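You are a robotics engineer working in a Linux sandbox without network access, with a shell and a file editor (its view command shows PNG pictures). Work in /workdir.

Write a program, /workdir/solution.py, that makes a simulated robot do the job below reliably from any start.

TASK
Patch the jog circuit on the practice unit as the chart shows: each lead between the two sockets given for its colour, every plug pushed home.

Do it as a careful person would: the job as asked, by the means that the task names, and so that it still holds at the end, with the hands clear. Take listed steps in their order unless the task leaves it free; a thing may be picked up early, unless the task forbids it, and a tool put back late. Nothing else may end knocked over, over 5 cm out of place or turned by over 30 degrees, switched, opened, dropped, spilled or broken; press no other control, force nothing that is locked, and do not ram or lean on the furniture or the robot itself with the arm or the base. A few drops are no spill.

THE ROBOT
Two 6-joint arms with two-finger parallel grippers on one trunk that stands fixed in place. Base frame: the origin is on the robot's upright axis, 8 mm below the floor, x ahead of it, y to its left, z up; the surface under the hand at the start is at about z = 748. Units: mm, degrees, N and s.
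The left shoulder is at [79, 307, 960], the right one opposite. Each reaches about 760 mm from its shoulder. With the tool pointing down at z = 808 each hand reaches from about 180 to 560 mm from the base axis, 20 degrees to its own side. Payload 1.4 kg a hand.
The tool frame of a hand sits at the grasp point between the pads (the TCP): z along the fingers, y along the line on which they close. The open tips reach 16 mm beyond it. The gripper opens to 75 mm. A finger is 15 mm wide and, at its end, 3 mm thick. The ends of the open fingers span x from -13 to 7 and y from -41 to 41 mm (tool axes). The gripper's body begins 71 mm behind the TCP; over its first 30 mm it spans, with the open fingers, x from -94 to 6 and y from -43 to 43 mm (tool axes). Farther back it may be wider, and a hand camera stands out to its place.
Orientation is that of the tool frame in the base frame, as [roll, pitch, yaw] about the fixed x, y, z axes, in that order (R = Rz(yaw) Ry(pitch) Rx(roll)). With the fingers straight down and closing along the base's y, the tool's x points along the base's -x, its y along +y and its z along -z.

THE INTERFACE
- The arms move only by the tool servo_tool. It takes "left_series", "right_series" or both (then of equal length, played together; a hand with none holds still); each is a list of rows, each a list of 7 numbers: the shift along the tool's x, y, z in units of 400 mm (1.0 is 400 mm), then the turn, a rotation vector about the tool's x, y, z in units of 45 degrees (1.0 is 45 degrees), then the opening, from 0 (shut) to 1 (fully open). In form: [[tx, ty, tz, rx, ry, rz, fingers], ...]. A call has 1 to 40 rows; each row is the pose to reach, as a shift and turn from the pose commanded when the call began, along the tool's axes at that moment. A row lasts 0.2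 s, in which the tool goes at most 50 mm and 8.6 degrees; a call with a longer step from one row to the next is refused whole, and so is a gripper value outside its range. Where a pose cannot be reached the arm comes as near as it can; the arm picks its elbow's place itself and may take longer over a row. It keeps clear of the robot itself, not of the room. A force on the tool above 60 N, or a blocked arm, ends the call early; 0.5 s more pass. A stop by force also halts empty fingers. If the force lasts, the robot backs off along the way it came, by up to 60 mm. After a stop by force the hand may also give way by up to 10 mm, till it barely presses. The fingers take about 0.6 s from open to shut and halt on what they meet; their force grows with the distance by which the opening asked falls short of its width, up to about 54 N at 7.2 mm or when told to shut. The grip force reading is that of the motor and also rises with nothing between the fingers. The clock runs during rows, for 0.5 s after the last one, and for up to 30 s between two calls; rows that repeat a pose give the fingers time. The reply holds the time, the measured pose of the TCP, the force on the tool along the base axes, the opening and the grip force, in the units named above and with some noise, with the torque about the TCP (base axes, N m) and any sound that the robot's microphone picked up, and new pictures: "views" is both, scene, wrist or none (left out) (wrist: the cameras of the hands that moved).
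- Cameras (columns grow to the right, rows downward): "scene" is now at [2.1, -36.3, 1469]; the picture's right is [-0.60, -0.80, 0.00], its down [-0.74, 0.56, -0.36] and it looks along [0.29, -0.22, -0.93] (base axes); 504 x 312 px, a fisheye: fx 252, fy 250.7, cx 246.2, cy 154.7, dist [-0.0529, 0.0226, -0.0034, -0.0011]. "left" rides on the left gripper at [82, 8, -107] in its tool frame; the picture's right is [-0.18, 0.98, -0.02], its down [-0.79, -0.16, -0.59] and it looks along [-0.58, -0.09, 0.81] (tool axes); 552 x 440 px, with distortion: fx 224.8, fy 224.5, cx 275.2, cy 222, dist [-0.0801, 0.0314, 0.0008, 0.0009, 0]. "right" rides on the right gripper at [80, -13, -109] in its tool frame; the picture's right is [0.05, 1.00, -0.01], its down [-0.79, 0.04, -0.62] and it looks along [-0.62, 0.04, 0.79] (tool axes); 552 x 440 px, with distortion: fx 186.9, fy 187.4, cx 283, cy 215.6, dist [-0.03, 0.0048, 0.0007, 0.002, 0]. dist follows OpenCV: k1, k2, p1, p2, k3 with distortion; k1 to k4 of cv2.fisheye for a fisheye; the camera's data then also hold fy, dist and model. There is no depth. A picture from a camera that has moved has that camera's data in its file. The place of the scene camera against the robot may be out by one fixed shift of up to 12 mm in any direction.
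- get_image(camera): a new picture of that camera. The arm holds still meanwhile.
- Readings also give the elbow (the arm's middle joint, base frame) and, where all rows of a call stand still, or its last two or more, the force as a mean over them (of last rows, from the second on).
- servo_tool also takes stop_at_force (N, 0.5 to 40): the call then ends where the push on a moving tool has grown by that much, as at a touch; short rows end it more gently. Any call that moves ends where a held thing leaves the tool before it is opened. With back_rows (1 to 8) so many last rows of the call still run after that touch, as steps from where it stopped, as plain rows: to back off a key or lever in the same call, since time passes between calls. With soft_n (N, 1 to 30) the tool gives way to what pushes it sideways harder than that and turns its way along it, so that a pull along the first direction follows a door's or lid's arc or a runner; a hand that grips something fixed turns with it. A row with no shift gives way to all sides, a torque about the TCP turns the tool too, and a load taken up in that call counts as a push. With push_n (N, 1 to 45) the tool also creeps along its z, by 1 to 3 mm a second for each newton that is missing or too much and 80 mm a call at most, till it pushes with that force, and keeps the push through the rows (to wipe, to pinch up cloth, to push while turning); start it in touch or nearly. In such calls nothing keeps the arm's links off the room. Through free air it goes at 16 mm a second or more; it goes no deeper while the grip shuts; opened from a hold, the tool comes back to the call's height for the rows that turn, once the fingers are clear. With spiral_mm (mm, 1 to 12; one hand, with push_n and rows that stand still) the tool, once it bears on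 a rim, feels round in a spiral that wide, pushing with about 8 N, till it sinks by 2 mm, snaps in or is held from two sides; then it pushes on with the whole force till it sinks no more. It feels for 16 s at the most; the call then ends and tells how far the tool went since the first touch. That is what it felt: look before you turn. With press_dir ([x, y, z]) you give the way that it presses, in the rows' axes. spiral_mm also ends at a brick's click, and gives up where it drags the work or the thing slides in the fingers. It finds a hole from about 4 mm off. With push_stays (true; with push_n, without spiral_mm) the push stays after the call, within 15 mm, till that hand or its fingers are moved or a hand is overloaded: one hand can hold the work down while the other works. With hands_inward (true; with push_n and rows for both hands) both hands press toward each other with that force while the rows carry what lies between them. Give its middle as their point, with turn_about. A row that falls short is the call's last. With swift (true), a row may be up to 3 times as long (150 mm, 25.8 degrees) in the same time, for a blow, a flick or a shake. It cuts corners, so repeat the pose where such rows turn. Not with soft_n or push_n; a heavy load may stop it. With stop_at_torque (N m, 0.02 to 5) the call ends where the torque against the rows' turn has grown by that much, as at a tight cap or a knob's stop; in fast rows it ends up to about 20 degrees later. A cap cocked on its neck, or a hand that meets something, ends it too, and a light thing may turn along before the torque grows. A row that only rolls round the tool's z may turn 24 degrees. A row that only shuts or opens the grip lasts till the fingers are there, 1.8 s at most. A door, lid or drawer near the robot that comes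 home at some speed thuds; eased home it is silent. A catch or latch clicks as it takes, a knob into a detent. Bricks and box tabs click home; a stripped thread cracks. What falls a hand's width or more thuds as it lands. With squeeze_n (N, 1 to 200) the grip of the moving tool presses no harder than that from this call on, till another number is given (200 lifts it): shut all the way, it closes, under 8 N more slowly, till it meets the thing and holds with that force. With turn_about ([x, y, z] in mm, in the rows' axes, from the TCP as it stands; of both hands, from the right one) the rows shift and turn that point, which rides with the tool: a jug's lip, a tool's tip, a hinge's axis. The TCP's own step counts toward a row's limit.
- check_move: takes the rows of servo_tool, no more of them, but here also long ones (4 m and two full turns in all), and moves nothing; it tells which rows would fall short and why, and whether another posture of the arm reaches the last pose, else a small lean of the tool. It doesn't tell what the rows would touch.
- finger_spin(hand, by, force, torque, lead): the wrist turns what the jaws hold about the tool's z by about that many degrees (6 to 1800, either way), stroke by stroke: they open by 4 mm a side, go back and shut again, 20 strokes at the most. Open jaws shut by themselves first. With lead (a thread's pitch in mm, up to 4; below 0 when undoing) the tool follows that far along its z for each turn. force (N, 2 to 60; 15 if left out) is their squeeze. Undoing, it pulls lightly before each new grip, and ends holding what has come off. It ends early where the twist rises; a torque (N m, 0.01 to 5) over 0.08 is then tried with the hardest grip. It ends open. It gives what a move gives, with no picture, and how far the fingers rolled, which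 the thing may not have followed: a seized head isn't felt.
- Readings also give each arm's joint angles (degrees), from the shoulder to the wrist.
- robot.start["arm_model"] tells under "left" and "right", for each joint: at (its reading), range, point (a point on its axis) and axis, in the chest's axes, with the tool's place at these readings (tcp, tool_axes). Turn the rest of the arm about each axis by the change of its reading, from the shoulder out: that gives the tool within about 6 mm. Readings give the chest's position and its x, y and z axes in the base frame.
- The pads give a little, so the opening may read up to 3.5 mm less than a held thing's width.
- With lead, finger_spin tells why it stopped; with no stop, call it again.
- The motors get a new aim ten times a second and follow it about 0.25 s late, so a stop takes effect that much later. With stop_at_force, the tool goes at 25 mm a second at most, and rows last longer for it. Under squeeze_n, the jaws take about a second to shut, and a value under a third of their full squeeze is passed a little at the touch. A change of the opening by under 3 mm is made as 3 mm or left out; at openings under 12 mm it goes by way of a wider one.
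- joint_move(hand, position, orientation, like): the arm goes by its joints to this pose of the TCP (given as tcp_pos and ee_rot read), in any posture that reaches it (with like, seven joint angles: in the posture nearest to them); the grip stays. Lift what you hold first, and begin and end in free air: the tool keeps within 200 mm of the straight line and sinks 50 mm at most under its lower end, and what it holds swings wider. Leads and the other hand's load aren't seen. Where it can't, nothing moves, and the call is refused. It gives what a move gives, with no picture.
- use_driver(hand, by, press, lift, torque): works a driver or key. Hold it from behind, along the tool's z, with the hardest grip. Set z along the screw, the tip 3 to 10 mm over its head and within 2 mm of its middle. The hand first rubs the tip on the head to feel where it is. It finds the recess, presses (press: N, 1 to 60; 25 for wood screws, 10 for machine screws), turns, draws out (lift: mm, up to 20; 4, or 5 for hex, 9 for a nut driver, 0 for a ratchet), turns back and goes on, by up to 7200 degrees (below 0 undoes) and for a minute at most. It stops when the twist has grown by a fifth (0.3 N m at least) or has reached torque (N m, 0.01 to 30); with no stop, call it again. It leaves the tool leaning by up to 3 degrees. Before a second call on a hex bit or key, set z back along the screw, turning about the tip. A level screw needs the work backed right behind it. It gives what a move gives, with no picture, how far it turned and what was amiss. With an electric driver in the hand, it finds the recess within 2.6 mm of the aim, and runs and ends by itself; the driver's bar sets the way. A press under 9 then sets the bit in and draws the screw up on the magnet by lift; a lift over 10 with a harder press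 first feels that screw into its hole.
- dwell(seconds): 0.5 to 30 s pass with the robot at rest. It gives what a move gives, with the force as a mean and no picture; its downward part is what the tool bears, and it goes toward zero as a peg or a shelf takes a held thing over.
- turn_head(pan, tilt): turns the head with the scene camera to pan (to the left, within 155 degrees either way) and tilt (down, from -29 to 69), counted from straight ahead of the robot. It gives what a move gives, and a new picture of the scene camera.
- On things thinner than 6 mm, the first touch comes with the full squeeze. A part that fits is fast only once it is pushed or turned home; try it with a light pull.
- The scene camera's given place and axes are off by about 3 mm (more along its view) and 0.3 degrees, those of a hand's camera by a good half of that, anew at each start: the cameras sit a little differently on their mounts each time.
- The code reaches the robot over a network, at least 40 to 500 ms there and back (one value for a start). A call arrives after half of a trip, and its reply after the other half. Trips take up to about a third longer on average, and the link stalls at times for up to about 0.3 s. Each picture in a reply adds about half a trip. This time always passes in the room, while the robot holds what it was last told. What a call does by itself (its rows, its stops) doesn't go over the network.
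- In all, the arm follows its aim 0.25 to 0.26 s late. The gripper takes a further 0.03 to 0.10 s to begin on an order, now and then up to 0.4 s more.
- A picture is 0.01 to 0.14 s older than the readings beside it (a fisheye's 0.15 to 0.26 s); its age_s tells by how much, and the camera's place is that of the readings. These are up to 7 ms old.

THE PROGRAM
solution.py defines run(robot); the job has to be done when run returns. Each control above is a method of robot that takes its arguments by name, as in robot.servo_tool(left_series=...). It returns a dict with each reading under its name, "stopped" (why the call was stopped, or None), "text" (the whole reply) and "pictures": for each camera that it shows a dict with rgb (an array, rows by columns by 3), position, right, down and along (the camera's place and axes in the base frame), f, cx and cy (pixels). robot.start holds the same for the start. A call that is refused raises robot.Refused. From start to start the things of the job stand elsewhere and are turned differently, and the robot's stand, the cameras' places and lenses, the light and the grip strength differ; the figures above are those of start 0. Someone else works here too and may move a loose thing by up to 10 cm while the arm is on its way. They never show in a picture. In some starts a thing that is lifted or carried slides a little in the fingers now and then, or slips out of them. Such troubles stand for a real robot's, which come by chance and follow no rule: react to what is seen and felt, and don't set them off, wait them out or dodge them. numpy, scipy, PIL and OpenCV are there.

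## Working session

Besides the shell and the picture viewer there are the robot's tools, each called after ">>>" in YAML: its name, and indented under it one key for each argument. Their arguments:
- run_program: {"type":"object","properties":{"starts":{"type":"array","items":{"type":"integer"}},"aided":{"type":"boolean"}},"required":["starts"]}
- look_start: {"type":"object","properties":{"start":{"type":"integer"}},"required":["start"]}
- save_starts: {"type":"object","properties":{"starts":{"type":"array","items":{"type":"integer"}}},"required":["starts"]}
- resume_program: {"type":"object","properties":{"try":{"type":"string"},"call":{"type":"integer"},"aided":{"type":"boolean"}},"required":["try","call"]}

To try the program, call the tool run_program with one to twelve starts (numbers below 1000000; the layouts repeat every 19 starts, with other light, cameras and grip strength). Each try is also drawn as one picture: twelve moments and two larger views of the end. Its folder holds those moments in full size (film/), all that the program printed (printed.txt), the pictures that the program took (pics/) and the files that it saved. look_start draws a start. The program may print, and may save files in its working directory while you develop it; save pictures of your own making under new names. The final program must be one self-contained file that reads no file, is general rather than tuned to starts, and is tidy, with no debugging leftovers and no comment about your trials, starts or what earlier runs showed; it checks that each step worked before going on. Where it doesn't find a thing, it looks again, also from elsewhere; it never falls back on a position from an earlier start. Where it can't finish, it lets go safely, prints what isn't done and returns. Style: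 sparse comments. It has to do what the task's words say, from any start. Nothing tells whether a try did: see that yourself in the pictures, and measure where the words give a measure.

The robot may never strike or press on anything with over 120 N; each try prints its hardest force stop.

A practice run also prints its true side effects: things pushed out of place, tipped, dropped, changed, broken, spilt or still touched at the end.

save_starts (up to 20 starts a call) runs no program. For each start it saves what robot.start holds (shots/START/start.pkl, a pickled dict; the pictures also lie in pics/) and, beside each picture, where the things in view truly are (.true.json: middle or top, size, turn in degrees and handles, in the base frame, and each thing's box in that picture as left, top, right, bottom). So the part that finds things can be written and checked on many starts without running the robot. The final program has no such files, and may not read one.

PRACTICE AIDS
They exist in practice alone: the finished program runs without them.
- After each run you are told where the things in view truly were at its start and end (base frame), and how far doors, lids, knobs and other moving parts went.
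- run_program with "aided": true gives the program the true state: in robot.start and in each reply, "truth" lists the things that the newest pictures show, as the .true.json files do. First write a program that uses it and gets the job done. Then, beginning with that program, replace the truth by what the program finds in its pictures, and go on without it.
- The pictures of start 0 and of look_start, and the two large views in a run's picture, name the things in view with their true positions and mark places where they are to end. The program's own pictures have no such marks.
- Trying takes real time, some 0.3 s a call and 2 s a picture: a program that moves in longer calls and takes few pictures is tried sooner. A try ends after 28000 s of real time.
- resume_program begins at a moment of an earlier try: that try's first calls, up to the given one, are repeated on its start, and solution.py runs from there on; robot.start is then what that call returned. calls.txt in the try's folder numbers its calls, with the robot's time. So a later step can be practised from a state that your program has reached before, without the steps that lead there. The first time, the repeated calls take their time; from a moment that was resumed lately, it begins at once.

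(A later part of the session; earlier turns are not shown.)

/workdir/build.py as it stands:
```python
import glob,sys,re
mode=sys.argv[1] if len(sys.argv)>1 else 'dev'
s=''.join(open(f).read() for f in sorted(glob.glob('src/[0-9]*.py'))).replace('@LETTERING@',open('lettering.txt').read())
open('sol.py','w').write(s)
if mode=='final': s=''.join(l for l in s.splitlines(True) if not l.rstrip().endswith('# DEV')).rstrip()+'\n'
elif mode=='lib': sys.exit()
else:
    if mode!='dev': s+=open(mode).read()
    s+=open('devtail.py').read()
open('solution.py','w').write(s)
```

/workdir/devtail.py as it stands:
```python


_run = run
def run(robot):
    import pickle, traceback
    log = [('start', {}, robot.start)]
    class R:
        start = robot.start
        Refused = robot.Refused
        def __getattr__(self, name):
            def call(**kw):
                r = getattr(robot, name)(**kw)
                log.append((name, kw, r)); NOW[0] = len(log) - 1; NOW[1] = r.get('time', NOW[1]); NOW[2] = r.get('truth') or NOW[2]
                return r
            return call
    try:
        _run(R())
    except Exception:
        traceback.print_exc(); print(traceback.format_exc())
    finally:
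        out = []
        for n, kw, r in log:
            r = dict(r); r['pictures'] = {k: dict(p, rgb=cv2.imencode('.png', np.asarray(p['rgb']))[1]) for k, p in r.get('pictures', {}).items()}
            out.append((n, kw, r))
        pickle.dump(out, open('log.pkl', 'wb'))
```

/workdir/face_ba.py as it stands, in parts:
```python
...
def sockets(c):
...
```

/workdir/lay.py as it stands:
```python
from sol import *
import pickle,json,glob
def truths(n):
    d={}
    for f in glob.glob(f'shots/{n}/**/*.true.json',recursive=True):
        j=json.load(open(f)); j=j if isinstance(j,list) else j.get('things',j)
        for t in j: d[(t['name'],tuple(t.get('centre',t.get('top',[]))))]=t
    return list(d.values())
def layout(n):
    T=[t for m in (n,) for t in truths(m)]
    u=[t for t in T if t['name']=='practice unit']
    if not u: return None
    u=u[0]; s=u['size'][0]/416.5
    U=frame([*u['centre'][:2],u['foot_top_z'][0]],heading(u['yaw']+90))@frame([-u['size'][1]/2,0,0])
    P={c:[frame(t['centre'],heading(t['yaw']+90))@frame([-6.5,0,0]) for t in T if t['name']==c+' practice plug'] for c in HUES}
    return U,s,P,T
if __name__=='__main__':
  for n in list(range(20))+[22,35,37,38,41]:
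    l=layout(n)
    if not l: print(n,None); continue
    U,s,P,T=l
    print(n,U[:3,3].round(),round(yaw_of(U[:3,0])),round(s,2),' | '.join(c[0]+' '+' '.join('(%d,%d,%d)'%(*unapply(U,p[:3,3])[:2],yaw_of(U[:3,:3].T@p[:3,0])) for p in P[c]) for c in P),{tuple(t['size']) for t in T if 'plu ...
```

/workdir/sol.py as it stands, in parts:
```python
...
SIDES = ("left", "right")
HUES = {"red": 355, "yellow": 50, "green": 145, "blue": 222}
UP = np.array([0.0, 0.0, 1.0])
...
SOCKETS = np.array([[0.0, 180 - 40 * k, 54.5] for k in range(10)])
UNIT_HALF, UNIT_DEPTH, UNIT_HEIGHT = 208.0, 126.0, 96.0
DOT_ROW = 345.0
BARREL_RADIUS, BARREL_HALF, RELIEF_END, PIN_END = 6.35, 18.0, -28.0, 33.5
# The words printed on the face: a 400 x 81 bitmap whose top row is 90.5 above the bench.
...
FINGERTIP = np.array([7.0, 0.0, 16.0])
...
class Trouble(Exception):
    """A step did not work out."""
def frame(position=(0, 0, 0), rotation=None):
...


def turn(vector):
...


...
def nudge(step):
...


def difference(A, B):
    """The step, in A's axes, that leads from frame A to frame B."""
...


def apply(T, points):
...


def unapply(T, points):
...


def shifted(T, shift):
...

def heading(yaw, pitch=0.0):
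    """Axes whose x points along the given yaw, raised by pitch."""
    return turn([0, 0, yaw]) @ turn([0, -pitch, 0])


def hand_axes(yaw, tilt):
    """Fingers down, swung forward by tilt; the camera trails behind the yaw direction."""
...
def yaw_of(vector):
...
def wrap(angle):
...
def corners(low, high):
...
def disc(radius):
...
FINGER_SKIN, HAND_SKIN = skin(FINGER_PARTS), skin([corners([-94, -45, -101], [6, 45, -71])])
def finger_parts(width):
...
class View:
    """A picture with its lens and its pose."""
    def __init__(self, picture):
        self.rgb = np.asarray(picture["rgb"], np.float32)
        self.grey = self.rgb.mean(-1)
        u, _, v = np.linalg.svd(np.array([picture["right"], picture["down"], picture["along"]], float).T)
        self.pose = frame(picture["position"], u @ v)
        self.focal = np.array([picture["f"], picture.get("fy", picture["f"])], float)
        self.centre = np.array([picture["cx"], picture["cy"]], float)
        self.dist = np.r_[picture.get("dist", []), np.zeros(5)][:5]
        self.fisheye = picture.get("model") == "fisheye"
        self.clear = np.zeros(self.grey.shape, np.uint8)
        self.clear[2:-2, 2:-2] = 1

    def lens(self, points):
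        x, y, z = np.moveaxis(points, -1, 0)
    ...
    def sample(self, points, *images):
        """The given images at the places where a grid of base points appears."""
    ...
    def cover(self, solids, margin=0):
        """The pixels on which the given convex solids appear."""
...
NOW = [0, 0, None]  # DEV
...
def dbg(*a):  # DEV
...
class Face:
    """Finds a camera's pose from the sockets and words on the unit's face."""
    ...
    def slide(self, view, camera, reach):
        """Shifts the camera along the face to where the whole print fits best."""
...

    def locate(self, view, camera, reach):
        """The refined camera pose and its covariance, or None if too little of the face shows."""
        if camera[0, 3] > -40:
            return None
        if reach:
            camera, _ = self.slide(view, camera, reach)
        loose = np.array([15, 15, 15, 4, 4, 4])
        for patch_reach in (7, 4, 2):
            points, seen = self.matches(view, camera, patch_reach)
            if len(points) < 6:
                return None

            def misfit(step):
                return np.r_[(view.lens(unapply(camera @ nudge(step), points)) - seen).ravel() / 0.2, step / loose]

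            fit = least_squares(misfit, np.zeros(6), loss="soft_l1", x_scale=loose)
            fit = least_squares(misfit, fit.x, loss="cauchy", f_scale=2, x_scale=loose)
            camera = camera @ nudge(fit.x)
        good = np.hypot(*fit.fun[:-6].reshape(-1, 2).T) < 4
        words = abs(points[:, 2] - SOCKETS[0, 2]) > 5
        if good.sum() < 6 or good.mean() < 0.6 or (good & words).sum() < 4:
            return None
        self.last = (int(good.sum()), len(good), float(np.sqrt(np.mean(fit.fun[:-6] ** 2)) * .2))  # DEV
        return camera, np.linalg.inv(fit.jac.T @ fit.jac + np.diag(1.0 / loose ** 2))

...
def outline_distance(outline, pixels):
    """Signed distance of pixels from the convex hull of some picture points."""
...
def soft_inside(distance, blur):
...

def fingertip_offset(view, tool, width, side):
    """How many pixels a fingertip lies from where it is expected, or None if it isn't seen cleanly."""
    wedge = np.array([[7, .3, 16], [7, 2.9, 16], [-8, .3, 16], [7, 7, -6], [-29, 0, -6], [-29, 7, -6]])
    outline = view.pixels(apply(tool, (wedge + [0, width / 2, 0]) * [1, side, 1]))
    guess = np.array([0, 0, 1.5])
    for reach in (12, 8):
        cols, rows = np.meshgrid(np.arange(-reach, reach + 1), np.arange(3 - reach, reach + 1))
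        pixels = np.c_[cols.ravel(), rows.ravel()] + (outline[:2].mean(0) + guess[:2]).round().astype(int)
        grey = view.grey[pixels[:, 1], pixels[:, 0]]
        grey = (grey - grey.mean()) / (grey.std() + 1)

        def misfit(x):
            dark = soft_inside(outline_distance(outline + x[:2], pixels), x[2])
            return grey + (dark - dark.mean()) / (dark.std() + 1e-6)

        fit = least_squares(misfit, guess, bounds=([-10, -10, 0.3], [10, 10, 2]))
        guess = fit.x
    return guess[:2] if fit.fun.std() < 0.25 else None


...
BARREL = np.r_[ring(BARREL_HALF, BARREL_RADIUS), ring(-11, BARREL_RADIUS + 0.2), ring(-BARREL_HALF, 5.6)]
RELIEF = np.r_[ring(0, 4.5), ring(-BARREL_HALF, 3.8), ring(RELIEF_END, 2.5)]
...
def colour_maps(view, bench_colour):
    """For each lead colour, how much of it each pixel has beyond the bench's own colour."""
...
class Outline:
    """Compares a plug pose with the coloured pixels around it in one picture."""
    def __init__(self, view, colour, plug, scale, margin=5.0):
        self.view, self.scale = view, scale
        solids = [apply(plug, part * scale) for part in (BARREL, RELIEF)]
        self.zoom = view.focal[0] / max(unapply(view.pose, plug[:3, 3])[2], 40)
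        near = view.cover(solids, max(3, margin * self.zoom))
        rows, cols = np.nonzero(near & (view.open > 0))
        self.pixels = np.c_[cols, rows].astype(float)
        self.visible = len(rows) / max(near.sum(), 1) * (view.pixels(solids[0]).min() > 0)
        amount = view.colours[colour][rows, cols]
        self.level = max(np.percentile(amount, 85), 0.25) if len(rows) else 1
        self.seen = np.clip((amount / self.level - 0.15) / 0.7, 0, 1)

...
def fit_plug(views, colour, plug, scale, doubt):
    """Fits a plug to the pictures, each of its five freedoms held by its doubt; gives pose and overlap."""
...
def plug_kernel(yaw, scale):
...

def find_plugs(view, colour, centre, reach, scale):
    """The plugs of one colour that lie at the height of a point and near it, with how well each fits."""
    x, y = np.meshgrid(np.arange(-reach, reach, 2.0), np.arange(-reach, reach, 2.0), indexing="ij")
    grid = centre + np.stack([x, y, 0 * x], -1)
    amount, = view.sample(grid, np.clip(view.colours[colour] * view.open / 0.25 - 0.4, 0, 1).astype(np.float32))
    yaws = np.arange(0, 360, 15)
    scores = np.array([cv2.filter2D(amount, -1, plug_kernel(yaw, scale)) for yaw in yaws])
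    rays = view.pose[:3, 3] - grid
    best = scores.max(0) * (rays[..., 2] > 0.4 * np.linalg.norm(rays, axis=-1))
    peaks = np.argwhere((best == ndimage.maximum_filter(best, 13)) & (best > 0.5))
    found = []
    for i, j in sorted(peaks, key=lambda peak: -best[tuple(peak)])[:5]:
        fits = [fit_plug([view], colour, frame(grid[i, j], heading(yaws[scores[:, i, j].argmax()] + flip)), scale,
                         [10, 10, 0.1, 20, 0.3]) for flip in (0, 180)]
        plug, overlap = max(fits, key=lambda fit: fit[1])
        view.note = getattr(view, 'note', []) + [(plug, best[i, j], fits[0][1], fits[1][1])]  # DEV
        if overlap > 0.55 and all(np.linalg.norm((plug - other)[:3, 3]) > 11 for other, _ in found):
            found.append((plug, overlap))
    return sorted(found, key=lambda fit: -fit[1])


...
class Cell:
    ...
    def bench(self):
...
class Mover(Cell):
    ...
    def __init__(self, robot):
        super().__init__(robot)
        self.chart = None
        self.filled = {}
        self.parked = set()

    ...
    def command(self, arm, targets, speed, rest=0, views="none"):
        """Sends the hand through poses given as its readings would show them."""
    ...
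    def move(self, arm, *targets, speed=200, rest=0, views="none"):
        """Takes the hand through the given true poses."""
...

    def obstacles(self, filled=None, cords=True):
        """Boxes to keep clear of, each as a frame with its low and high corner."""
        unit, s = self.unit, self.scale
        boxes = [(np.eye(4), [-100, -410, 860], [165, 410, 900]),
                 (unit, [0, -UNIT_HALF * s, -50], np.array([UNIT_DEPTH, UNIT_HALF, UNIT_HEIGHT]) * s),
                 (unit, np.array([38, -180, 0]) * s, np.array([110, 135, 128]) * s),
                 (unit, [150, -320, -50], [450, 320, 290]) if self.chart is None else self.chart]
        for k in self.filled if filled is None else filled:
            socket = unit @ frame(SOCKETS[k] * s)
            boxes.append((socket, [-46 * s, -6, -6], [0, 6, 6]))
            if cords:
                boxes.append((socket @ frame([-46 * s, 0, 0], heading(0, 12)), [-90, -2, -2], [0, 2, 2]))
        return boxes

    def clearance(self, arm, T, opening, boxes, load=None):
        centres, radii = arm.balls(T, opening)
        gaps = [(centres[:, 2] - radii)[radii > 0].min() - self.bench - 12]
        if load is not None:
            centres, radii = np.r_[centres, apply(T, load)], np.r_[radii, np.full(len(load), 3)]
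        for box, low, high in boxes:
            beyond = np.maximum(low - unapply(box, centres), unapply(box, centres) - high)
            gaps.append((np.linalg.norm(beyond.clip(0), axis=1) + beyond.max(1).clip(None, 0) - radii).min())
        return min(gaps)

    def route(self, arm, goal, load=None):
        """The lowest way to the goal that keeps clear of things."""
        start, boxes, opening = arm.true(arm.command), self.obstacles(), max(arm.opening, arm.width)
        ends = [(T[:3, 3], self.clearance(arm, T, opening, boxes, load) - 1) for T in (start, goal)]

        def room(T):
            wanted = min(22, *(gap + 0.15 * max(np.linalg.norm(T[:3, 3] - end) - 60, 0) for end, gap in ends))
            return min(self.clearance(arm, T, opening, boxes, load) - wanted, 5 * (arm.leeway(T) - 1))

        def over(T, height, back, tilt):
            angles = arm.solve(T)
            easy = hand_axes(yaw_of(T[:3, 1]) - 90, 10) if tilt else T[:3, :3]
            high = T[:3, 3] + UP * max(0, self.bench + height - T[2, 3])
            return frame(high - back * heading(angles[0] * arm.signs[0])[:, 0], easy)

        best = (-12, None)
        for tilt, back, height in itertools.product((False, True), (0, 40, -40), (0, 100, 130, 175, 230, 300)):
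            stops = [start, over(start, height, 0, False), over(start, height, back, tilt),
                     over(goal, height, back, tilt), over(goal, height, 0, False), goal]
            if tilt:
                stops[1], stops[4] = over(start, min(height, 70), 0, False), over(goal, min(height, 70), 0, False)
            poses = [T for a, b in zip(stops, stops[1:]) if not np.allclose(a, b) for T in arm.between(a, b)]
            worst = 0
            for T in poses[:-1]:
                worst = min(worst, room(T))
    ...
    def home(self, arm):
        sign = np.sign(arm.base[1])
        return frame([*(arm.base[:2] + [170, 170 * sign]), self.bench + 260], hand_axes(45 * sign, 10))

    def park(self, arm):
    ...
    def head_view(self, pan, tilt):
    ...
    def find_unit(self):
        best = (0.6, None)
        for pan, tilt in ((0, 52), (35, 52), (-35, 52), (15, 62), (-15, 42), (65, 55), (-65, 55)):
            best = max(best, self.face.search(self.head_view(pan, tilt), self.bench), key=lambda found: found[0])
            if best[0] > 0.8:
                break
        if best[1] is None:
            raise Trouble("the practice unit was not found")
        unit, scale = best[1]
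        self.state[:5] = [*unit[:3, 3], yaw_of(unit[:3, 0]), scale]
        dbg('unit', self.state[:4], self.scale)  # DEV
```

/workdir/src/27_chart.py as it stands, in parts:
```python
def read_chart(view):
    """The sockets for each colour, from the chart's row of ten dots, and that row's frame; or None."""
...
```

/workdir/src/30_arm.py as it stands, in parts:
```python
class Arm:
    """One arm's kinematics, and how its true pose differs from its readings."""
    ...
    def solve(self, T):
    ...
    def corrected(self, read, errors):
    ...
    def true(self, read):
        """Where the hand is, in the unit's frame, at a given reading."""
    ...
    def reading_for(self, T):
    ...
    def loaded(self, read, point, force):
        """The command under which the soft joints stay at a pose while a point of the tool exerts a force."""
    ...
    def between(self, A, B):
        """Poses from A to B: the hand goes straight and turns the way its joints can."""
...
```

```bash
cd /workdir && cat > ed.py <<'E'
def sub(f,a,b):
    import glob
    f=glob.glob(f'/workdir/src/{f}*')[0]
    s=open(f).read(); assert s.count(a)==1,(f,s.count(a),a); open(f,'w').write(s.replace(a,b))
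def func(f,name,new):
    import glob,re
    f=glob.glob(f'/workdir/src/{f}*')[0]
    L=open(f).read().split('\n')
    I=[i for i,l in enumerate(L) if re.match(r'\s*(def|class) %s\b'%name,l)]; assert len(I)==1,(name,I)
    i=I[0]; ind=len(L[i])-len(L[i].lstrip()); j=i+1
    while j<len(L) and (not L[j].strip() or len(L[j])-len(L[j].lstrip())>ind): j+=1
    k=j
    while not L[k-1].strip(): k-=1
    L[i:(k if new.strip() else j)]=new.strip('\n').split('\n') if new.strip() else []
    open(f,'w').write('\n'.join(L))
E
python3 - <<'E'
from ed import *
func('25','fingertip_offset','''
def fingertip_offset(view, backdrop, width, side):
    """How many pixels a fingertip lies from where it is expected, or None if it isn't seen cleanly."""
    wedge = np.array([[7, .3, 16], [7, 2.9, 16], [-8, .3, 16], [7, 7, -6], [-29, 0, -6], [-29, 7, -6]])
    outline = view.pixels(apply(view.tool, (wedge + [0, width / 2, 0]) * [1, side, 1]))
    guess = np.array([0, 0, 1.5, 50])
    for reach in (12, 8):
        cols, rows = np.meshgrid(np.arange(-reach, reach + 1), np.arange(3 - reach, reach + 1))
        pixels = np.c_[cols.ravel(), rows.ravel()] + (outline[:2].mean(0) + guess[:2]).round().astype(int)
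        grey, behind = (picture.grey[pixels[:, 1], pixels[:, 0]] for picture in (view, backdrop))

        def misfit(x):
            return behind + (x[3] - behind) * soft_inside(outline_distance(outline + x[:2], pixels), x[2]) - grey

        fit = least_squares(misfit, guess, bounds=([-12, -12, 0.3, 0], [12, 12, 2, 120]), x_scale=[1, 1, 1, 10])
        guess = fit.x
    dbg('tip', guess, 100 * fit.fun.std() / (behind.mean() - guess[3]))  # DEV
    return guess[:2] if fit.fun.std() < 0.12 * (behind.mean() - guess[3]) else None
''')
sub('25','''        rows, cols = np.nonzero(near & (view.open > 0))
        self.pixels = np.c_[cols, rows].astype(float)
        self.visible = len(rows) / max(near.sum(), 1) * (view.pixels(solids[0]).min() > 0)
''','''        rows, cols = np.nonzero(near & (view.open > 0) & (view.vivid < view.colours[colour] + 0.25))
        self.pixels = np.c_[cols, rows].astype(float)
        inside, = view.sample(solids[0][None], np.ones_like(view.grey))
        self.visible = len(rows) / max(near.sum(), 1) * inside.min()
''')
func('25','find_plugs','''
def find_plugs(view, colour, scale, low=(-260, -440), high=(210, 440), height=0):
    """The plugs of one colour that lie loose in an area, with how well each fits; the best first."""
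    x, y = np.meshgrid(np.arange(low[0], high[0], 2.0), np.arange(low[1], high[1], 2.0), indexing="ij")
    grid = np.stack([x, y, 0 * x + height + BARREL_RADIUS * scale], -1)
    amount, = view.sample(grid, np.clip(view.colours[colour] * view.loose / 0.25 - 0.4, 0, 1).astype(np.float32))
    cloth = cv2.dilate(cv2.erode((amount > 0.4).astype(np.uint8), disc(9)), disc(17)) > 0
    yaws = np.arange(0, 360, 15)
    scores = np.array([cv2.filter2D(amount, -1, plug_kernel(yaw, scale)) for yaw in yaws])
    rays = view.pose[:3, 3] - grid
    steep = rays[..., 2] > 0.4 * np.linalg.norm(rays, axis=-1)
    best = scores.max(0) * (steep & ~cloth & ((x < 15) | (abs(y) > UNIT_HALF * scale - 15)))
    peaks = np.argwhere((best == ndimage.maximum_filter(best, 13)) & (best > 0.5))
    found = []
    for i, j in sorted(peaks, key=lambda peak: -best[tuple(peak)])[:5]:
        fits = [fit_plug([view], colour, frame(grid[i, j], heading(yaws[scores[:, i, j].argmax()] + flip)), scale,
                         [10, 10, 0.1, 20, 0.3]) for flip in (0, 180)]
        plug, overlap = max(fits, key=lambda fit: fit[1])
        overlap -= max(0, 0.85 - Outline(view, colour, plug, scale).visible) / 2
        view.note = getattr(view, 'note', []) + [(plug, best[i, j], fits[0][1], fits[1][1], overlap)]  # DEV
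        if overlap > 0.6 and all(apart(plug, other) > 11 for other, _ in found):
            found.append((plug, overlap))
    return sorted(found, key=lambda fit: -fit[1])
''')
sub('10','''def heading(''','''def apart(A, B):
    return float(np.linalg.norm((A - B)[:3, 3]))


def heading(''')
E
cat > src/40_cell.py <<'E'
class Cell:
    """Keeps the unit's place and the arms' errors up to date; poses are in the unit's frame."""
    # The unit's x, y, z, yaw and scale, as far as the head's picture tells them.
    UNIT_DOUBT = np.array([20, 20, 14, 2.5, 0.035])

    def __init__(self, robot):
        self.robot = robot
        self.face = Face()
        self.arms = {side: Arm(side, robot.start) for side in SIDES}
        self.slots = {side: 5 + k * len(Arm.DOUBT) + np.arange(len(Arm.DOUBT)) for k, side in enumerate(SIDES)}
        self.believe(np.r_[0, 0, 742, 0, 1, np.zeros(2 * len(Arm.DOUBT))])
        self.doubt = np.diag(np.r_[self.UNIT_DOUBT, Arm.DOUBT, Arm.DOUBT] ** 2)
        self.bench_colour = {}
        self.filled = {}
        self.dice = np.random.default_rng(0)

    def believe(self, state):
        self.state, self.scale, self.unit = state, state[4], frame(state[:3], heading(state[3]))
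        for side, slots in self.slots.items():
            self.arms[side].errors, self.arms[side].site = state[slots], self.unit

    def seat(self, socket):
        """The pose of a plug that is home in this socket."""
        return frame((SOCKETS[socket] - [BARREL_HALF, 0, 0]) * self.scale)

    def linearise(self, arm, misfit, state):
        base = misfit(state)
        slope = np.zeros((len(base), len(state)))
        for i in [*range(5), *self.slots[arm.side]]:
            slope[:, i] = (misfit(state + 1e-3 * (np.arange(len(state)) == i)) - base) / 1e-3
        return base, slope

    def learn(self, arm, misfit, noise, limit):
        """An iterated Kalman step toward misfit(state) = 0, unless that is more surprising than the limit."""
        state = self.state
        for _ in range(2):
            base, slope = self.linearise(arm, misfit, state)
            base = base + slope @ (self.state - state)
            weight = np.linalg.inv(slope @ self.doubt @ slope.T + noise)
            gain = self.doubt @ slope.T @ weight
            state = self.state - gain @ base
        self.last_surprise = (base, base @ weight @ base)  # DEV
        if base @ weight @ base > limit:
            return False
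        keep = np.eye(len(state)) - gain @ slope
        self.doubt = keep @ self.doubt @ keep.T + gain @ noise @ gain.T
        self.believe(state)
        return True

    def sight_tips(self, arm, view, backdrop):
        """Learns how the camera sits from the fingertips, against a picture in which they stood elsewhere."""
        offsets = [fingertip_offset(view, backdrop, arm.width, side) for side in (-1, 1)]
        if any(offset is None for offset in offsets):
            return False
        tips = np.array([[7, side * (arm.width / 2 + 1.5), 14] for side in (-1, 1)])
        seen = view.pixels(apply(view.tool, tips)) + offsets

        def misfit(state):
            return (view.lens(unapply(arm.mount(state[self.slots[arm.side]]), tips)) - seen).ravel()

        return self.learn(arm, misfit, np.eye(4) * 0.4 ** 2, 40)

    def sight_face(self, arm, view, strained):
        """The camera's pose as the face shows it, or None; a free arm's errors are learnt from it."""
        def camera(state):
            errors, unit = state[self.slots[arm.side]], frame(state[:3], heading(state[3]))
            T = np.linalg.inv(unit) @ arm.corrected(view.read, errors) @ arm.mount(errors)
            return frame(T[:3, 3] / state[4], T[:3, :3])

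        expected = camera(self.state)
        shown, = view.sample(SOCKETS[None] * self.scale, view.clear)
        if expected[0, 3] > -50 or shown.sum() < 2:
            return None
        _, slope = self.linearise(arm, lambda state: difference(expected, camera(state)), self.state)
        spread = slope @ self.doubt @ slope.T
        found = self.face.locate(view, expected, 6) if np.trace(spread) < 25 else None
        if found is None:
            steps = self.dice.multivariate_normal(np.zeros(6), spread / 2 + np.diag([16, 16, 16, 1, 1, 1]), 24)
            tries = sorted((self.face.slide(view, expected @ nudge(step), 48) for step in [np.zeros(6), *steps]),
                           key=lambda slid: -slid[1])
            for slid, score in tries[:3]:
                found = found or (self.face.locate(view, slid, 11) if score > 0.3 else None)
        if found is None:
            dbg('face none', expected[:3, 3])  # DEV
            return None
        seen, noise = found
        play = np.diag([0.7, 0.7, 0.7, 0.25, 0.25, 0.25]) ** 2

        def misfit(state):
            return difference(seen, camera(state))

        if not strained and not self.learn(arm, misfit, noise + play, 45):
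            dbg('SURPRISE', *self.last_surprise, self.face.last)  # DEV
            if np.trace(noise[:3, :3]) > 9:
                return None
            self.doubt[[0, 1, 3], [0, 1, 3]] += [100, 100, 9]
            self.learn(arm, misfit, noise + 4 * play, np.inf)
        if not strained: dbg('face', arm.side, self.face.last[:2], *self.last_surprise, self.state[:4], 1000 * self.scale)  # DEV
        seen = seen @ nudge(noise @ np.linalg.inv(noise + (25 if strained else 4) * play) @ misfit(self.state))
        return frame(seen[:3, 3] * self.scale, seen[:3, :3])

    def look(self, arm, reply=None, strained=False):
        """A picture from a hand, placed as exactly as what it shows allows."""
        if reply is None or arm.side not in reply["pictures"]:
            reply = self.robot.get_image(camera=arm.side)
        view = View(reply["pictures"][arm.side])
        view.read = view.pose @ np.linalg.inv(arm.bracket)
        arm.place(view)
        hand = [apply(view.tool, part) for part in (*finger_parts(arm.width), corners([-98, -45, -95], [4, 45, -56]))]
        view.open = view.clear * ~view.cover(hand)
        view.clear = view.clear * ~view.cover(hand, 2)
        self.tint(view, arm.side)
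        view.clear[cv2.dilate(view.vivid, disc(1)) > 0.3] = 0
        seen = self.sight_face(arm, view, strained)
        view.anchored = seen is not None
        arm.place(view, seen)
        return view

    def tint(self, view, camera):
        x, y = np.meshgrid(np.arange(-110.0, -15, 4), np.arange(-220.0, 220, 4))
        rgb, clear = view.sample(np.stack([x, y, 0 * x], -1), view.rgb, view.clear)
        if clear.mean() > 0.25:
            self.bench_colour[camera] = np.median(rgb[clear > 0], 0)
        view.colours = colour_maps(view, self.bench_colour.get(camera, np.percentile(view.rgb, 75, axis=(0, 1))))
        view.vivid = np.max(list(view.colours.values()), 0)

    def loose_plugs(self, view, colour, **where):
        fixed = [apply(self.seat(socket), np.r_[BARREL, RELIEF] * self.scale)
                 for socket in self.filled if self.filled[socket] == colour]
        view.loose = view.open * ~view.cover([corners(*CONTROLS) * self.scale, *fixed], 3)
        return find_plugs(view, colour, self.scale, **where)


E
python3 - <<'E'
from ed import *
sub('10','''DOT_ROW = 345.0
''','''CONTROLS = np.array([[38, -180, 96], [110, 135, 128]])
DOT_ROW = 345.0
''')
sub('10','''        self.clear[2:-2, 2:-2] = 1
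''','''        self.clear[2:-2, 2:-2] = 1
        self.open = self.clear
''')
sub('20','def locate(self, view, camera, reach):','def locate(self, view, camera, needed):')
sub('20','''        if reach:
            camera, _ = self.slide(view, camera, reach)
''','')
sub('20','good.sum() < 6 or','good.sum() < needed or')
func('30','mount','''
    def mount(self, errors):
        return frame(self.bracket[:3, 3] + errors[12:15], turn(errors[15:18]) @ self.bracket[:3, :3])

    def place(self, view, camera=None):
        """Sets where a view and its hand were: as given, or else by the readings."""
        view.pose = self.true(view.read) @ self.mount(self.errors) if camera is None else camera
        view.tool = view.pose @ np.linalg.inv(self.mount(self.errors))
''')
sub('45','''        self.filled = {}
''','')
func('45','obstacles','''
    def obstacles(self, but=None):
        """Boxes to keep clear of, each as a frame with its low and high corner."""
        s = self.scale
        return [(np.linalg.inv(self.unit), [-100, -410, 860], [165, 410, 900]),
                (np.eye(4), [0, -UNIT_HALF * s, -50], np.array([UNIT_DEPTH, UNIT_HALF, UNIT_HEIGHT]) * s),
                (np.eye(4), *CONTROLS * s), self.chart,
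                *((self.seat(socket), [RELIEF_END * s, -6, -6], [20, 6, 6]) for socket in self.filled if socket != but)]

    def cords(self):
        """Boxes around the cords that stick out from the sockets."""
        return [(self.seat(socket) @ frame([RELIEF_END * self.scale, 0, 0], heading(0, 14)), [-90, -2, -2], [0, 2, 2])
                for socket in self.filled]
''')
sub('45','self.chart = None','self.chart = (np.eye(4), [150, -320, -50], [450, 320, 290])')
sub('45','.min() - self.bench - 12]','.min() - 12]')
sub('45','self.obstacles(), max(arm.opening, arm.width)','self.obstacles() + self.cords(), max(arm.opening, arm.width)')
sub('45','''            angles = arm.solve(T)
''','''            outward = (T[:3, 3] - unapply(self.unit, arm.base)) * [1, 1, 0]
''')
sub('45','max(0, self.bench + height - T[2, 3])','max(0, height - T[2, 3])')
sub('45','back * heading(angles[0] * arm.signs[0])[:, 0]','back * outward / np.linalg.norm(outward)')
sub('45','(0, 100, 130, 175, 230, 300)','(0, 75, 100, 130, 175, 230, 300)')
sub('45','''        return frame([*(arm.base[:2] + [170, 170 * sign]), self.bench + 260], hand_axes(45 * sign, 10))''',
'''        place = [*(arm.base[:2] + [170, 170 * sign]), self.unit[2, 3] + 260]
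        return np.linalg.inv(self.unit) @ frame(place, hand_axes(45 * sign, 10))''')
func('45','vantage','''
    def vantage(self, point, distance, tilts, arms, yaw=0):
        """The handiest arm and pose whose camera shows a point beside the fingers, or None."""
        boxes, best = self.obstacles(), (np.inf, None)
        for arm, tilt, swing, far in itertools.product(arms, tilts, (0, -20, 20, -45, 45, -75, 75), (1, 1.25)):
            cost = abs(swing) + abs(tilt - tilts[0]) + 100 * far + 35 * (arm.side in self.parked)
            T = frame(point, hand_axes(yaw + swing, tilt)) @ frame(
                -apply(arm.bracket, np.array([0, -0.35, 0.94]) * distance * far))
            if cost < best[0] and arm.leeway(T) > 8 and self.clearance(arm, T, 40, boxes) > 30:
                best = (cost, (arm, T))
        return best[1]
''')
sub('45','self.head_view(pan, tilt), self.bench)','self.head_view(pan, tilt), self.state[2])')
sub('45','''        self.state[:5] = [*unit[:3, 3], yaw_of(unit[:3, 0]), scale]
''','''        self.believe(np.r_[unit[:3, 3], yaw_of(unit[:3, 0]), scale, self.state[5:]])
''')
E
cat > src/50_plan.py <<'E'
class Planner(Mover):
    """Chooses the hand and the grip for a plug, and a place to lay it down if it has to be taken anew."""
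    OPENING = 30
    FIRM_GRIPS = sorted((abs(tilt - 31) + 1.5 * abs(lean) + 0.8 * abs(skew), (tilt, lean, skew))
                        for tilt in (31, 26, 37) for lean in (0, -8, 8, -16, 16) for skew in (0, -14, 14, -27, 27))
    ANY_GRIPS = sorted((0.4 * abs(tilt - 14) + abs(lean) + 0.6 * abs(skew), (tilt, lean, skew + about))
                       for tilt in (14, 0, 28) for lean in (0, -13, 13, -26, 26) for skew in (0, -22, 22)
                       for about in (0, 180))

    def hold(self, tilt, lean=0, skew=0):
        """The hand's pose in the frame of a plug that it takes off the bench."""
        depth = (BARREL_RADIUS * self.scale - 9 * abs(np.sin(np.radians(lean)))) / np.cos(np.radians(lean))
        return (frame([-8 * self.scale, 0, 0], turn([lean, 0, 0]) @ heading(skew))
                @ frame([0.2 * tilt - 10, 0, -depth], hand_axes(0, tilt)) @ frame(-FINGERTIP))

    def hover(self, plug, grip, lift):
        return shifted(plug @ self.hold(*grip), heading(yaw_of(plug[:3, 0])) @ turn([grip[1], 0, 0]) @ UP * lift)

    def awkwardness(self, arm, T, opening=OPENING):
        """A cost for how near a pose comes to the joints' ends, to solid things and to the cords."""
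        leeway = arm.leeway(T)
        firm = self.clearance(arm, T, opening, self.obstacles()) if leeway > 4 else 0
        if firm < 2:
            return np.inf
        soft = self.clearance(arm, T, opening, self.cords())
        return 2 * max(0, 10 - leeway) + 3 * max(0, 8 - firm) + 2 * max(0, 8 - soft)

    def best_grip(self, arm, plug, grips, limit=np.inf):
        best = (limit, None)
        for cost, grip in grips:
            if cost >= best[0]:
                break
            cost += self.awkwardness(arm, self.hover(plug, grip, 0))
            if cost < best[0] and self.awkwardness(arm, self.hover(plug, grip, 60)) < np.inf:
                best = (cost, grip)
        return best if best[1] else (np.inf, None)

    def best_roll(self, arm, socket, hold):
        """The cost of plugging in with this hand, and the plug's pose at home, rolled as suits the arm."""
        options = []
        for roll in (0, -12, 12, -25, 25):
            seat = self.seat(socket) @ frame(rotation=turn([roll, 0, 0]))
            cost = abs(roll) + max(self.awkwardness(arm, shifted(seat @ hold, shift), 14)
                                   for shift in ([-3, 0, 0], [-45, 0, 40])) / 2
            options.append((cost, seat))
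        return min(options, key=lambda option: option[0])

    def direct(self, plug, pluggers, grips):
        """The cost, hand and grip for taking a plug straight to its socket."""
        best = (np.inf, None, None)
        for arm, extra in pluggers.items():
            cost, grip = self.best_grip(arm, plug, grips, best[0] - extra)
            if grip:
                best = (cost + extra, arm, grip)
        return best

    def spots(self, plug, socket, others, shunned):
        """Places on the bench to lay a plug down, each with a cost; the cheapest first."""
        spots = []
        for x, y in itertools.product((-70, -95), range(-300, 301, 20)):
            margin = cv2.pointPolygonTest(self.bench, (x, y), True)
            if margin < -25 or shunned[0] < y < shunned[1]:
                continue
            for yaw in range(-135, 136, 15):
                spot = frame([x, y, BARREL_RADIUS * self.scale], heading(yaw))
                crowding = sum(max(0, 50 - apart(spot, other)) for other in others)
                astray = abs(wrap(yaw - yaw_of(self.seat(socket)[:3, 3] - spot[:3, 3]) / 2))
                spots.append((0.2 * apart(spot, plug) + 0.25 * astray + 2 * crowding + max(0, 5 - margin), spot))
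        return sorted(spots, key=lambda spot: spot[0])

    def detour(self, plug, spots, pluggers):
        """The cost, hand, grip and spot for laying a plug down where it is easier to take."""
        takers = []
        for arm, about in itertools.product(self.workers, (False, True)):
            cost, grip = self.best_grip(arm, plug, [one for one in self.ANY_GRIPS if (one[1][2] > 90) == about])
            if grip:
                takers.append((cost + 10 * (arm.side in self.parked), arm, grip, (grip[0], 0, 180 * about)))
        best = (np.inf, None, None, None)
        for cost, spot in spots if takers else []:
            if cost >= best[0]:
                break
            cost, arm, grip = min(((self.best_grip(arm, spot, [(cost + taking, laid)], best[0])[0], arm, grip)
                                   for taking, arm, grip, laid in takers), key=lambda option: option[0])
            for spring in (-15, 15):
                if cost < best[0]:
                    cost += min(self.direct(spot @ frame(rotation=heading(spring)), pluggers, self.FIRM_GRIPS[:2])[0],
                                200 + apart(spot, self.goal) / 2) / 2
            if cost < best[0]:
                best = (cost, arm, grip, spot)
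        return best


E
cat > src/55_hands.py <<'E'
class Handler(Planner):
    """Picks plugs up, lays them down and plugs them in."""

    def pick(self, arm, colour, plug, grip):
        """Takes a plug and lifts it; gives its pose in the hand."""
        arm.opening = self.OPENING
        views = [self.travel(arm, self.hover(plug, grip, 60))]
        found = self.loose_plugs(views[0], colour, low=plug[:2, 3] - 90, high=plug[:2, 3] + 90)
        near = [seen for seen, _ in found if apart(seen, plug) < 32 and seen[:3, 0] @ plug[:3, 0] > 0.85]
        if not near:
            raise Trouble("the %s plug is not where it was" % colour)
        plug = min(near, key=lambda seen: apart(seen, plug))
        dbg('near', pp(plug), err(colour, plug), [round(o, 2) for _, o in found])  # DEV
        for lift in (32, 12):
            views.append(self.look(arm, self.move(arm, self.hover(plug, grip, lift), speed=100, rest=2, views="wrist")))
            for view in views:
                arm.place(view)
            plug, overlap = fit_plug(views, colour, plug, self.scale, [10, 10, 5, 20, 3])
            dbg('fit', pp(plug), err(colour, plug), overlap, views[-1].anchored)  # DEV
            if overlap < 0.6:
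                raise Trouble("the %s plug doesn't show clearly" % colour)
        goal = self.hover(plug, grip, -1.5)
        self.move(arm, self.hover(plug, grip, 9), goal, speed=30, rest=1)
        self.grip(arm, 0)
        held = np.linalg.inv(arm.true(arm.read)) @ plug
        dbg('shut', arm.width, arm.force, difference(goal, arm.true(arm.read)))  # DEV
        self.check_grip(arm, colour)
        view = self.look(arm, self.move(arm, self.hover(plug, grip, 35), speed=80, rest=1, views="wrist"))
        return self.in_hand(arm, view, colour, held)

    def check_grip(self, arm, colour):
        if not 8.5 < arm.width / self.scale < 14:
            raise Trouble("the %s plug is not in the fingers" % colour)

    def in_hand(self, arm, view, colour, held, doubt=(2, 0.5, 2, 1, 5)):
        """The plug's pose between the pads, as a picture shows it."""
        self.check_grip(arm, colour)
        axis = held[:3, 0] * [1, 0, 1] / np.hypot(held[0, 0], held[2, 0])
        across = np.array([0, np.sign(held[1, 1]), 0])
        held = frame(held[:3, 3] * [1, 0, 1], np.c_[axis, across, np.cross(axis, across)])
        plug, overlap = fit_plug([view], colour, view.tool @ held, self.scale, doubt)
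        dbg('in hand', difference(view.tool @ held, plug), overlap, pp(plug), err(colour, plug), view.anchored, 'tip', unapply(plug, apply(view.tool, FINGERTIP)))  # DEV
        if overlap < 0.5:
            raise Trouble("the %s plug sits badly in the fingers" % colour)
        return np.linalg.inv(view.tool) @ plug

    def load(self, held):
        return apply(held, np.linspace([-20, 0, -3], [PIN_END, 0, 0], 4) * self.scale)

    def lay_down(self, arm, colour, held, spot):
        view = self.travel(arm, shifted(spot @ np.linalg.inv(held), 30 * UP), self.load(held))
        held = self.in_hand(arm, view, colour, held)
        goal = spot @ np.linalg.inv(held)
        goal = shifted(goal, UP * (max(0, -apply(goal, FINGER_SKIN)[:, 2].min()) - 1))
        self.move(arm, goal, speed=50, rest=1)
        self.grip(arm, 24)
        self.move(arm, shifted(goal, 45 * UP), speed=100)

    def align(self, arm, view, goal, tolerance):
        """Steers the hand by the face until it is at the goal; gives the last view."""
        for _ in range(4):
            if not view.anchored:
                raise Trouble("the sockets don't show")
            step = np.linalg.inv(view.tool) @ goal
            if apart(view.tool, goal) < tolerance:
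                break
            reply = self.move(arm, arm.true(arm.command) @ step, speed=50, rest=2, views="wrist")
            view = self.look(arm, reply)
        return view

    def press(self, arm, view, held, seat):
        """Pushes the plug on with growing force; tells whether it snapped home, and how far it is from home."""
        start, axis, pin = view.tool, self.unit[:3, 0], apply(held, [PIN_END * self.scale, 0, 0])
        aim = arm.true(arm.command)
        first = gap = (seat - start @ held)[0, 3]
        travel, snapped = (PIN_END - BARREL_HALF) * self.scale, False
        for force in (6, 13, 20, 26, 31, 36, 41, 46):
            ahead = first - min(gap, travel) + 2.5
            read = arm.loaded(arm.reading_for(shifted(aim, [ahead, 0, 0])), pin, force * axis)
            reply = self.command(arm, [read], speed=60, rest=2, views="wrist")
            view = self.look(arm, reply, strained=True)
            gap = (seat - view.tool @ held)[0, 3] + (0 if view.anchored else 0.25 * force)
            snapped = "snap" in reply["text"]
            dbg('press', force, gap, (view.tool - start)[:3, 3], view.anchored, arm.force, snapped, err(self.colour, view.tool @ held))  # DEV
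            if snapped or reply["short"] or (force > 10 and gap > travel - 2.5):
                break
        if not reply["short"]:
            self.move(arm, shifted(aim, (view.tool - start)[:3, 3] * view.anchored + [(first - gap) * (not view.anchored), 0, 0]), speed=120, rest=1)
        return snapped, gap

    def withdraw(self, arm, socket):
        """Lets go of a plug in its socket and looks at it; gives how far it is from home, or None if it's gone."""
        self.grip(arm, 24)
        here = arm.true(arm.command)
        view = self.look(arm, self.move(arm, shifted(here, [-4, 0, 25]), shifted(here, [-10, 0, 55]), speed=90,
                                        rest=2, views="wrist"))
        return self.standing_out(view, socket)

    def standing_out(self, view, socket):
        seat = self.seat(socket)
        plug, overlap = fit_plug([view], self.filled[socket], seat, self.scale, [8, 0.5, 0.1, 2, 0.5])
        dbg('seated', socket, difference(seat, plug), overlap, view.anchored, err(self.filled[socket], seat))  # DEV
        return (seat - plug)[0, 3] if overlap > 0.55 else None

    def insert(self, arm, colour, held, socket):
        _, seat = self.best_roll(arm, socket, np.linalg.inv(held))
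        travel = (PIN_END - BARREL_HALF) * self.scale
        self.colour = colour  # DEV

        def before(gap, offset=(0, 0)):
            return shifted(seat, [-travel - gap, *offset]) @ np.linalg.inv(held)

        view = self.travel(arm, before(28, (0, 8)), self.load(held))
        for offset in ((0, 0), (0, -3), (0, 3), (3, 0), (-3, 0)):
            held = self.in_hand(arm, view, colour, held)
            view = self.align(arm, view, before(6, offset), 0.9)
            self.in_hand(arm, view, colour, held)  # DEV
            snapped, gap = self.press(arm, view, held, seat)
            if snapped or gap < travel - 2.5:
                break
            view = self.look(arm, self.move(arm, shifted(arm.true(arm.command), [-14, 0, 0]), speed=50, rest=2,
                                            views="wrist"))
        else:
            raise Trouble("the %s plug doesn't find its socket" % colour)
        self.filled[socket] = colour
        gap = self.withdraw(arm, socket)
        if gap is None:
            del self.filled[socket]
            raise Trouble("the %s plug did not stay in its socket" % colour)
        if snapped:
            self.snapped.add(socket)


E
cat > src/60_job.py <<'E'
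class Job(Handler):
    def __init__(self, robot):
        super().__init__(robot)
        self.workers = []
        self.wiring = {}
        self.snapped = set()
        self.loose = {colour: [] for colour in HUES}
        self.detours = dict.fromkeys(HUES, 0)

    def calibrate(self, arm):
        """Learns a hand's errors from its fingertips and the face; tells whether that worked."""
        fixes, tips = 0, False
        near = np.clip(unapply(self.unit, arm.base)[1], -90, 90)
        for y, distance, tilts, yaw in ((near, 250, (40, 30, 20), 0), (near / 2, 260, (15, 30), 0),
                                        (near + 50, 240, (30, 20), 35), (near - 50, 240, (30, 20), -35)):
            place = self.vantage([-15, y, 30], distance, tilts, [arm], yaw)
            if place is None:
                continue
            arm.opening = self.OPENING if tips else 75
            view = self.travel(*place)
            fixes += view.anchored
            if not tips:
                tips = self.sight_tips(arm, self.look(arm, self.grip(arm, self.OPENING, "wrist"), True), view)
                dbg('tips', tips, arm.errors[12:15])  # DEV
        return fixes > 0

    def study_chart(self):
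        for y, distance in ((0, 400), (90, 380), (-90, 380), (0, 470), (40, 340)):
            place = self.vantage([260, y, 100], distance, (50, 42, 58), self.workers)
            found = place and read_chart(self.travel(*place))
            if found:
                self.wiring, row = found
                self.chart = (row, [-95, -230, -150], [150, 230, 200])
                dbg('chart', self.wiring, pp(row))  # DEV
                return
        raise Trouble("the chart could not be read")

    def survey(self, colours):
        """Looks about until all loose plugs of these colours are found."""
        wanted = {colour: 2 - list(self.filled.values()).count(colour) for colour in colours}
        known = [plug[:3, 3] for colour in colours for plug in self.loose[colour]]
        places = [(-40, 230), (-40, -230), (-90, 0), (40, 290), (40, -290), (-120, 150), (-120, -150)]
        if known:
            middle = np.mean(known, 0)[:2]
            places = [middle, *sorted(places, key=lambda place: np.linalg.norm(place - middle))]
        found = {colour: [] for colour in colours}
        for x, y in places:
            place = self.vantage([x, y, 0], 280, (5, 20, 35), self.workers)
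            if place is None:
                continue
            place[0].opening = self.OPENING
            view = self.travel(*place)
            for colour in colours:
                merged = []
                for plug, overlap in sorted(found[colour] + self.loose_plugs(view, colour), key=lambda fit: -fit[1]):
                    if all(apart(plug, other) > 22 for other, _ in merged):
                        merged.append((plug, overlap))
                found[colour] = merged
            if all(sum(overlap > 0.78 for _, overlap in found[colour]) >= wanted[colour] for colour in colours):
                break
        for colour in colours:
            self.loose[colour] = [plug for plug, _ in found[colour][:wanted[colour]]]
            for plug, overlap in found[colour]: dbg('survey', colour, pp(plug), overlap, err(colour, plug))  # DEV

    def shadow(self, colour):
        """The stretch of bench that a lead will hang over, and the other leads' plugs that lie there."""
        right, left = sorted(SOCKETS[self.wiring[colour], 1] * self.scale)
        return (right - 40, left + 40), [(other, plug) for other in HUES if other != colour
                                         for plug in self.loose[other] if right - 40 < plug[1, 3] < left + 40
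                                         and plug[0, 3] < 0]

    def advance(self, colour, plugs, shunned=(0, 0)):
        """Plugs one of these plugs in or, where that is awkward or not wanted yet, lays it somewhere better."""
        middle = np.mean([plug[1, 3] for plug in plugs])
        free = [socket for socket in self.wiring[colour] if socket not in self.filled]
        socket = min(free, key=lambda k: abs(SOCKETS[k, 1] - middle))
        self.goal = self.seat(socket)
        costs = {arm: self.best_roll(arm, socket, self.hold(31))[0] for arm in self.workers}
        pluggers = {arm: cost - min(costs.values()) + 5 * (arm.side in self.parked)
                    for arm, cost in costs.items() if cost < np.inf}

        def crossing(plug):
            sides = [unapply(plug, other[:3, 3])[1] for other in self.loose[colour]]
            return 15 * (sum(sides) * (np.mean(self.wiring[colour]) - socket) > 1)

        plans = []
        for plug in plugs if shunned == (0, 0) else []:
            cost, arm, grip = self.direct(plug, pluggers, self.FIRM_GRIPS)
            plans.append((cost + crossing(plug), arm, grip, plug, None))
        toll = 45 + 15 * self.detours[colour]
        for plug in plugs if all(plan[0] > toll for plan in plans) else []:
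            others = [other for lead in self.loose.values() for other in lead if other is not plug]
            cost, arm, grip, spot = self.detour(plug, self.spots(plug, socket, others, shunned), pluggers)
            plans.append((cost + crossing(plug) + toll, arm, grip, plug, spot))
        cost, arm, grip, plug, spot = min(plans, key=lambda plan: plan[0])
        dbg('PLAN', colour, socket, [round(p[0]) if p[0] < 1e9 else None for p in plans], arm and arm.side, grip, pp(plug), spot is not None and pp(spot))  # DEV
        if cost == np.inf:
            raise Trouble("no hand can take the %s plug" % colour)
        held = self.pick(arm, colour, plug, grip)
        if spot is None:
            self.insert(arm, colour, held, socket)
            self.loose[colour] = [other for other in self.loose[colour] if other is not plug]
            self.detours[colour] = 0
        else:
            self.lay_down(arm, colour, held, spot)
            self.loose[colour] = [spot if other is plug else other for other in self.loose[colour]]
            self.detours[colour] += 1

    def open_leads(self):
        return [colour for colour, sockets in self.wiring.items() if not set(sockets) <= set(self.filled)]

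    def step(self):
        def burden(colour):
            begun = colour in self.filled.values()
            return np.ptp(self.wiring[colour]) + 1.5 * len(self.shadow(colour)[1]) - 99 * begun

        colour = min(self.open_leads(), key=burden)
        (right, left), covered = self.shadow(colour)
        clearing = covered and colour not in self.filled.values() and self.detours[covered[0][0]] < 3
        moved = covered[0][0] if clearing else colour
        self.survey([moved])
        if not self.loose[moved]:
            raise Trouble("no loose %s plug is to be seen" % moved)
        if not clearing:
            return self.advance(colour, self.loose[colour])
        plugs = [plug for other, plug in self.shadow(colour)[1] if other == moved]
        if plugs:
            self.advance(moved, plugs, (right - 25, left + 25))

    def let_go(self):
        """Puts down whatever a hand still holds."""
        for arm in self.arms.values():
            if arm.opening == 0:
                here = arm.true(arm.read)
                if arm.width > 2 and here[2, 3] > 25:
                    here = frame([min(here[0, 3], -80) if abs(here[1, 3]) < 240 else here[0, 3], here[1, 3], here[2, 3]], here[:3, :3])
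                    self.move(arm, here, frame([*here[:2, 3], 19], here[:3, :3]), speed=80)
                self.grip(arm, 24)
                self.move(arm, shifted(arm.true(arm.command), 45 * UP), speed=100)

    def run(self):
        for arm in self.arms.values():
            self.move(arm, *arm.between(arm.true(arm.read), self.home(arm)), speed=240)
            self.parked.add(arm.side)
        self.find_unit()
        nearest = sorted(self.arms.values(), key=lambda arm: np.linalg.norm(arm.base - self.unit[:3, 3]))
        self.workers = [arm for arm in nearest if self.calibrate(arm)]
        self.study_chart()
        self.survey(list(HUES))
        ground = [*corners([0, -UNIT_HALF], [UNIT_DEPTH, UNIT_HALF]) * self.scale,
                  *(plug[:2, 3] for lead in self.loose.values() for plug in lead)]
        self.bench = cv2.convexHull(np.array(ground, np.float32))
        setbacks = 0
        while self.open_leads() and setbacks < 5:
            try:
                self.step()
            except Trouble as trouble:
                dbg('TROUBLE', trouble)  # DEV
                setbacks += 1
                self.let_go()
            if NOW[1] > 900: break  # DEV
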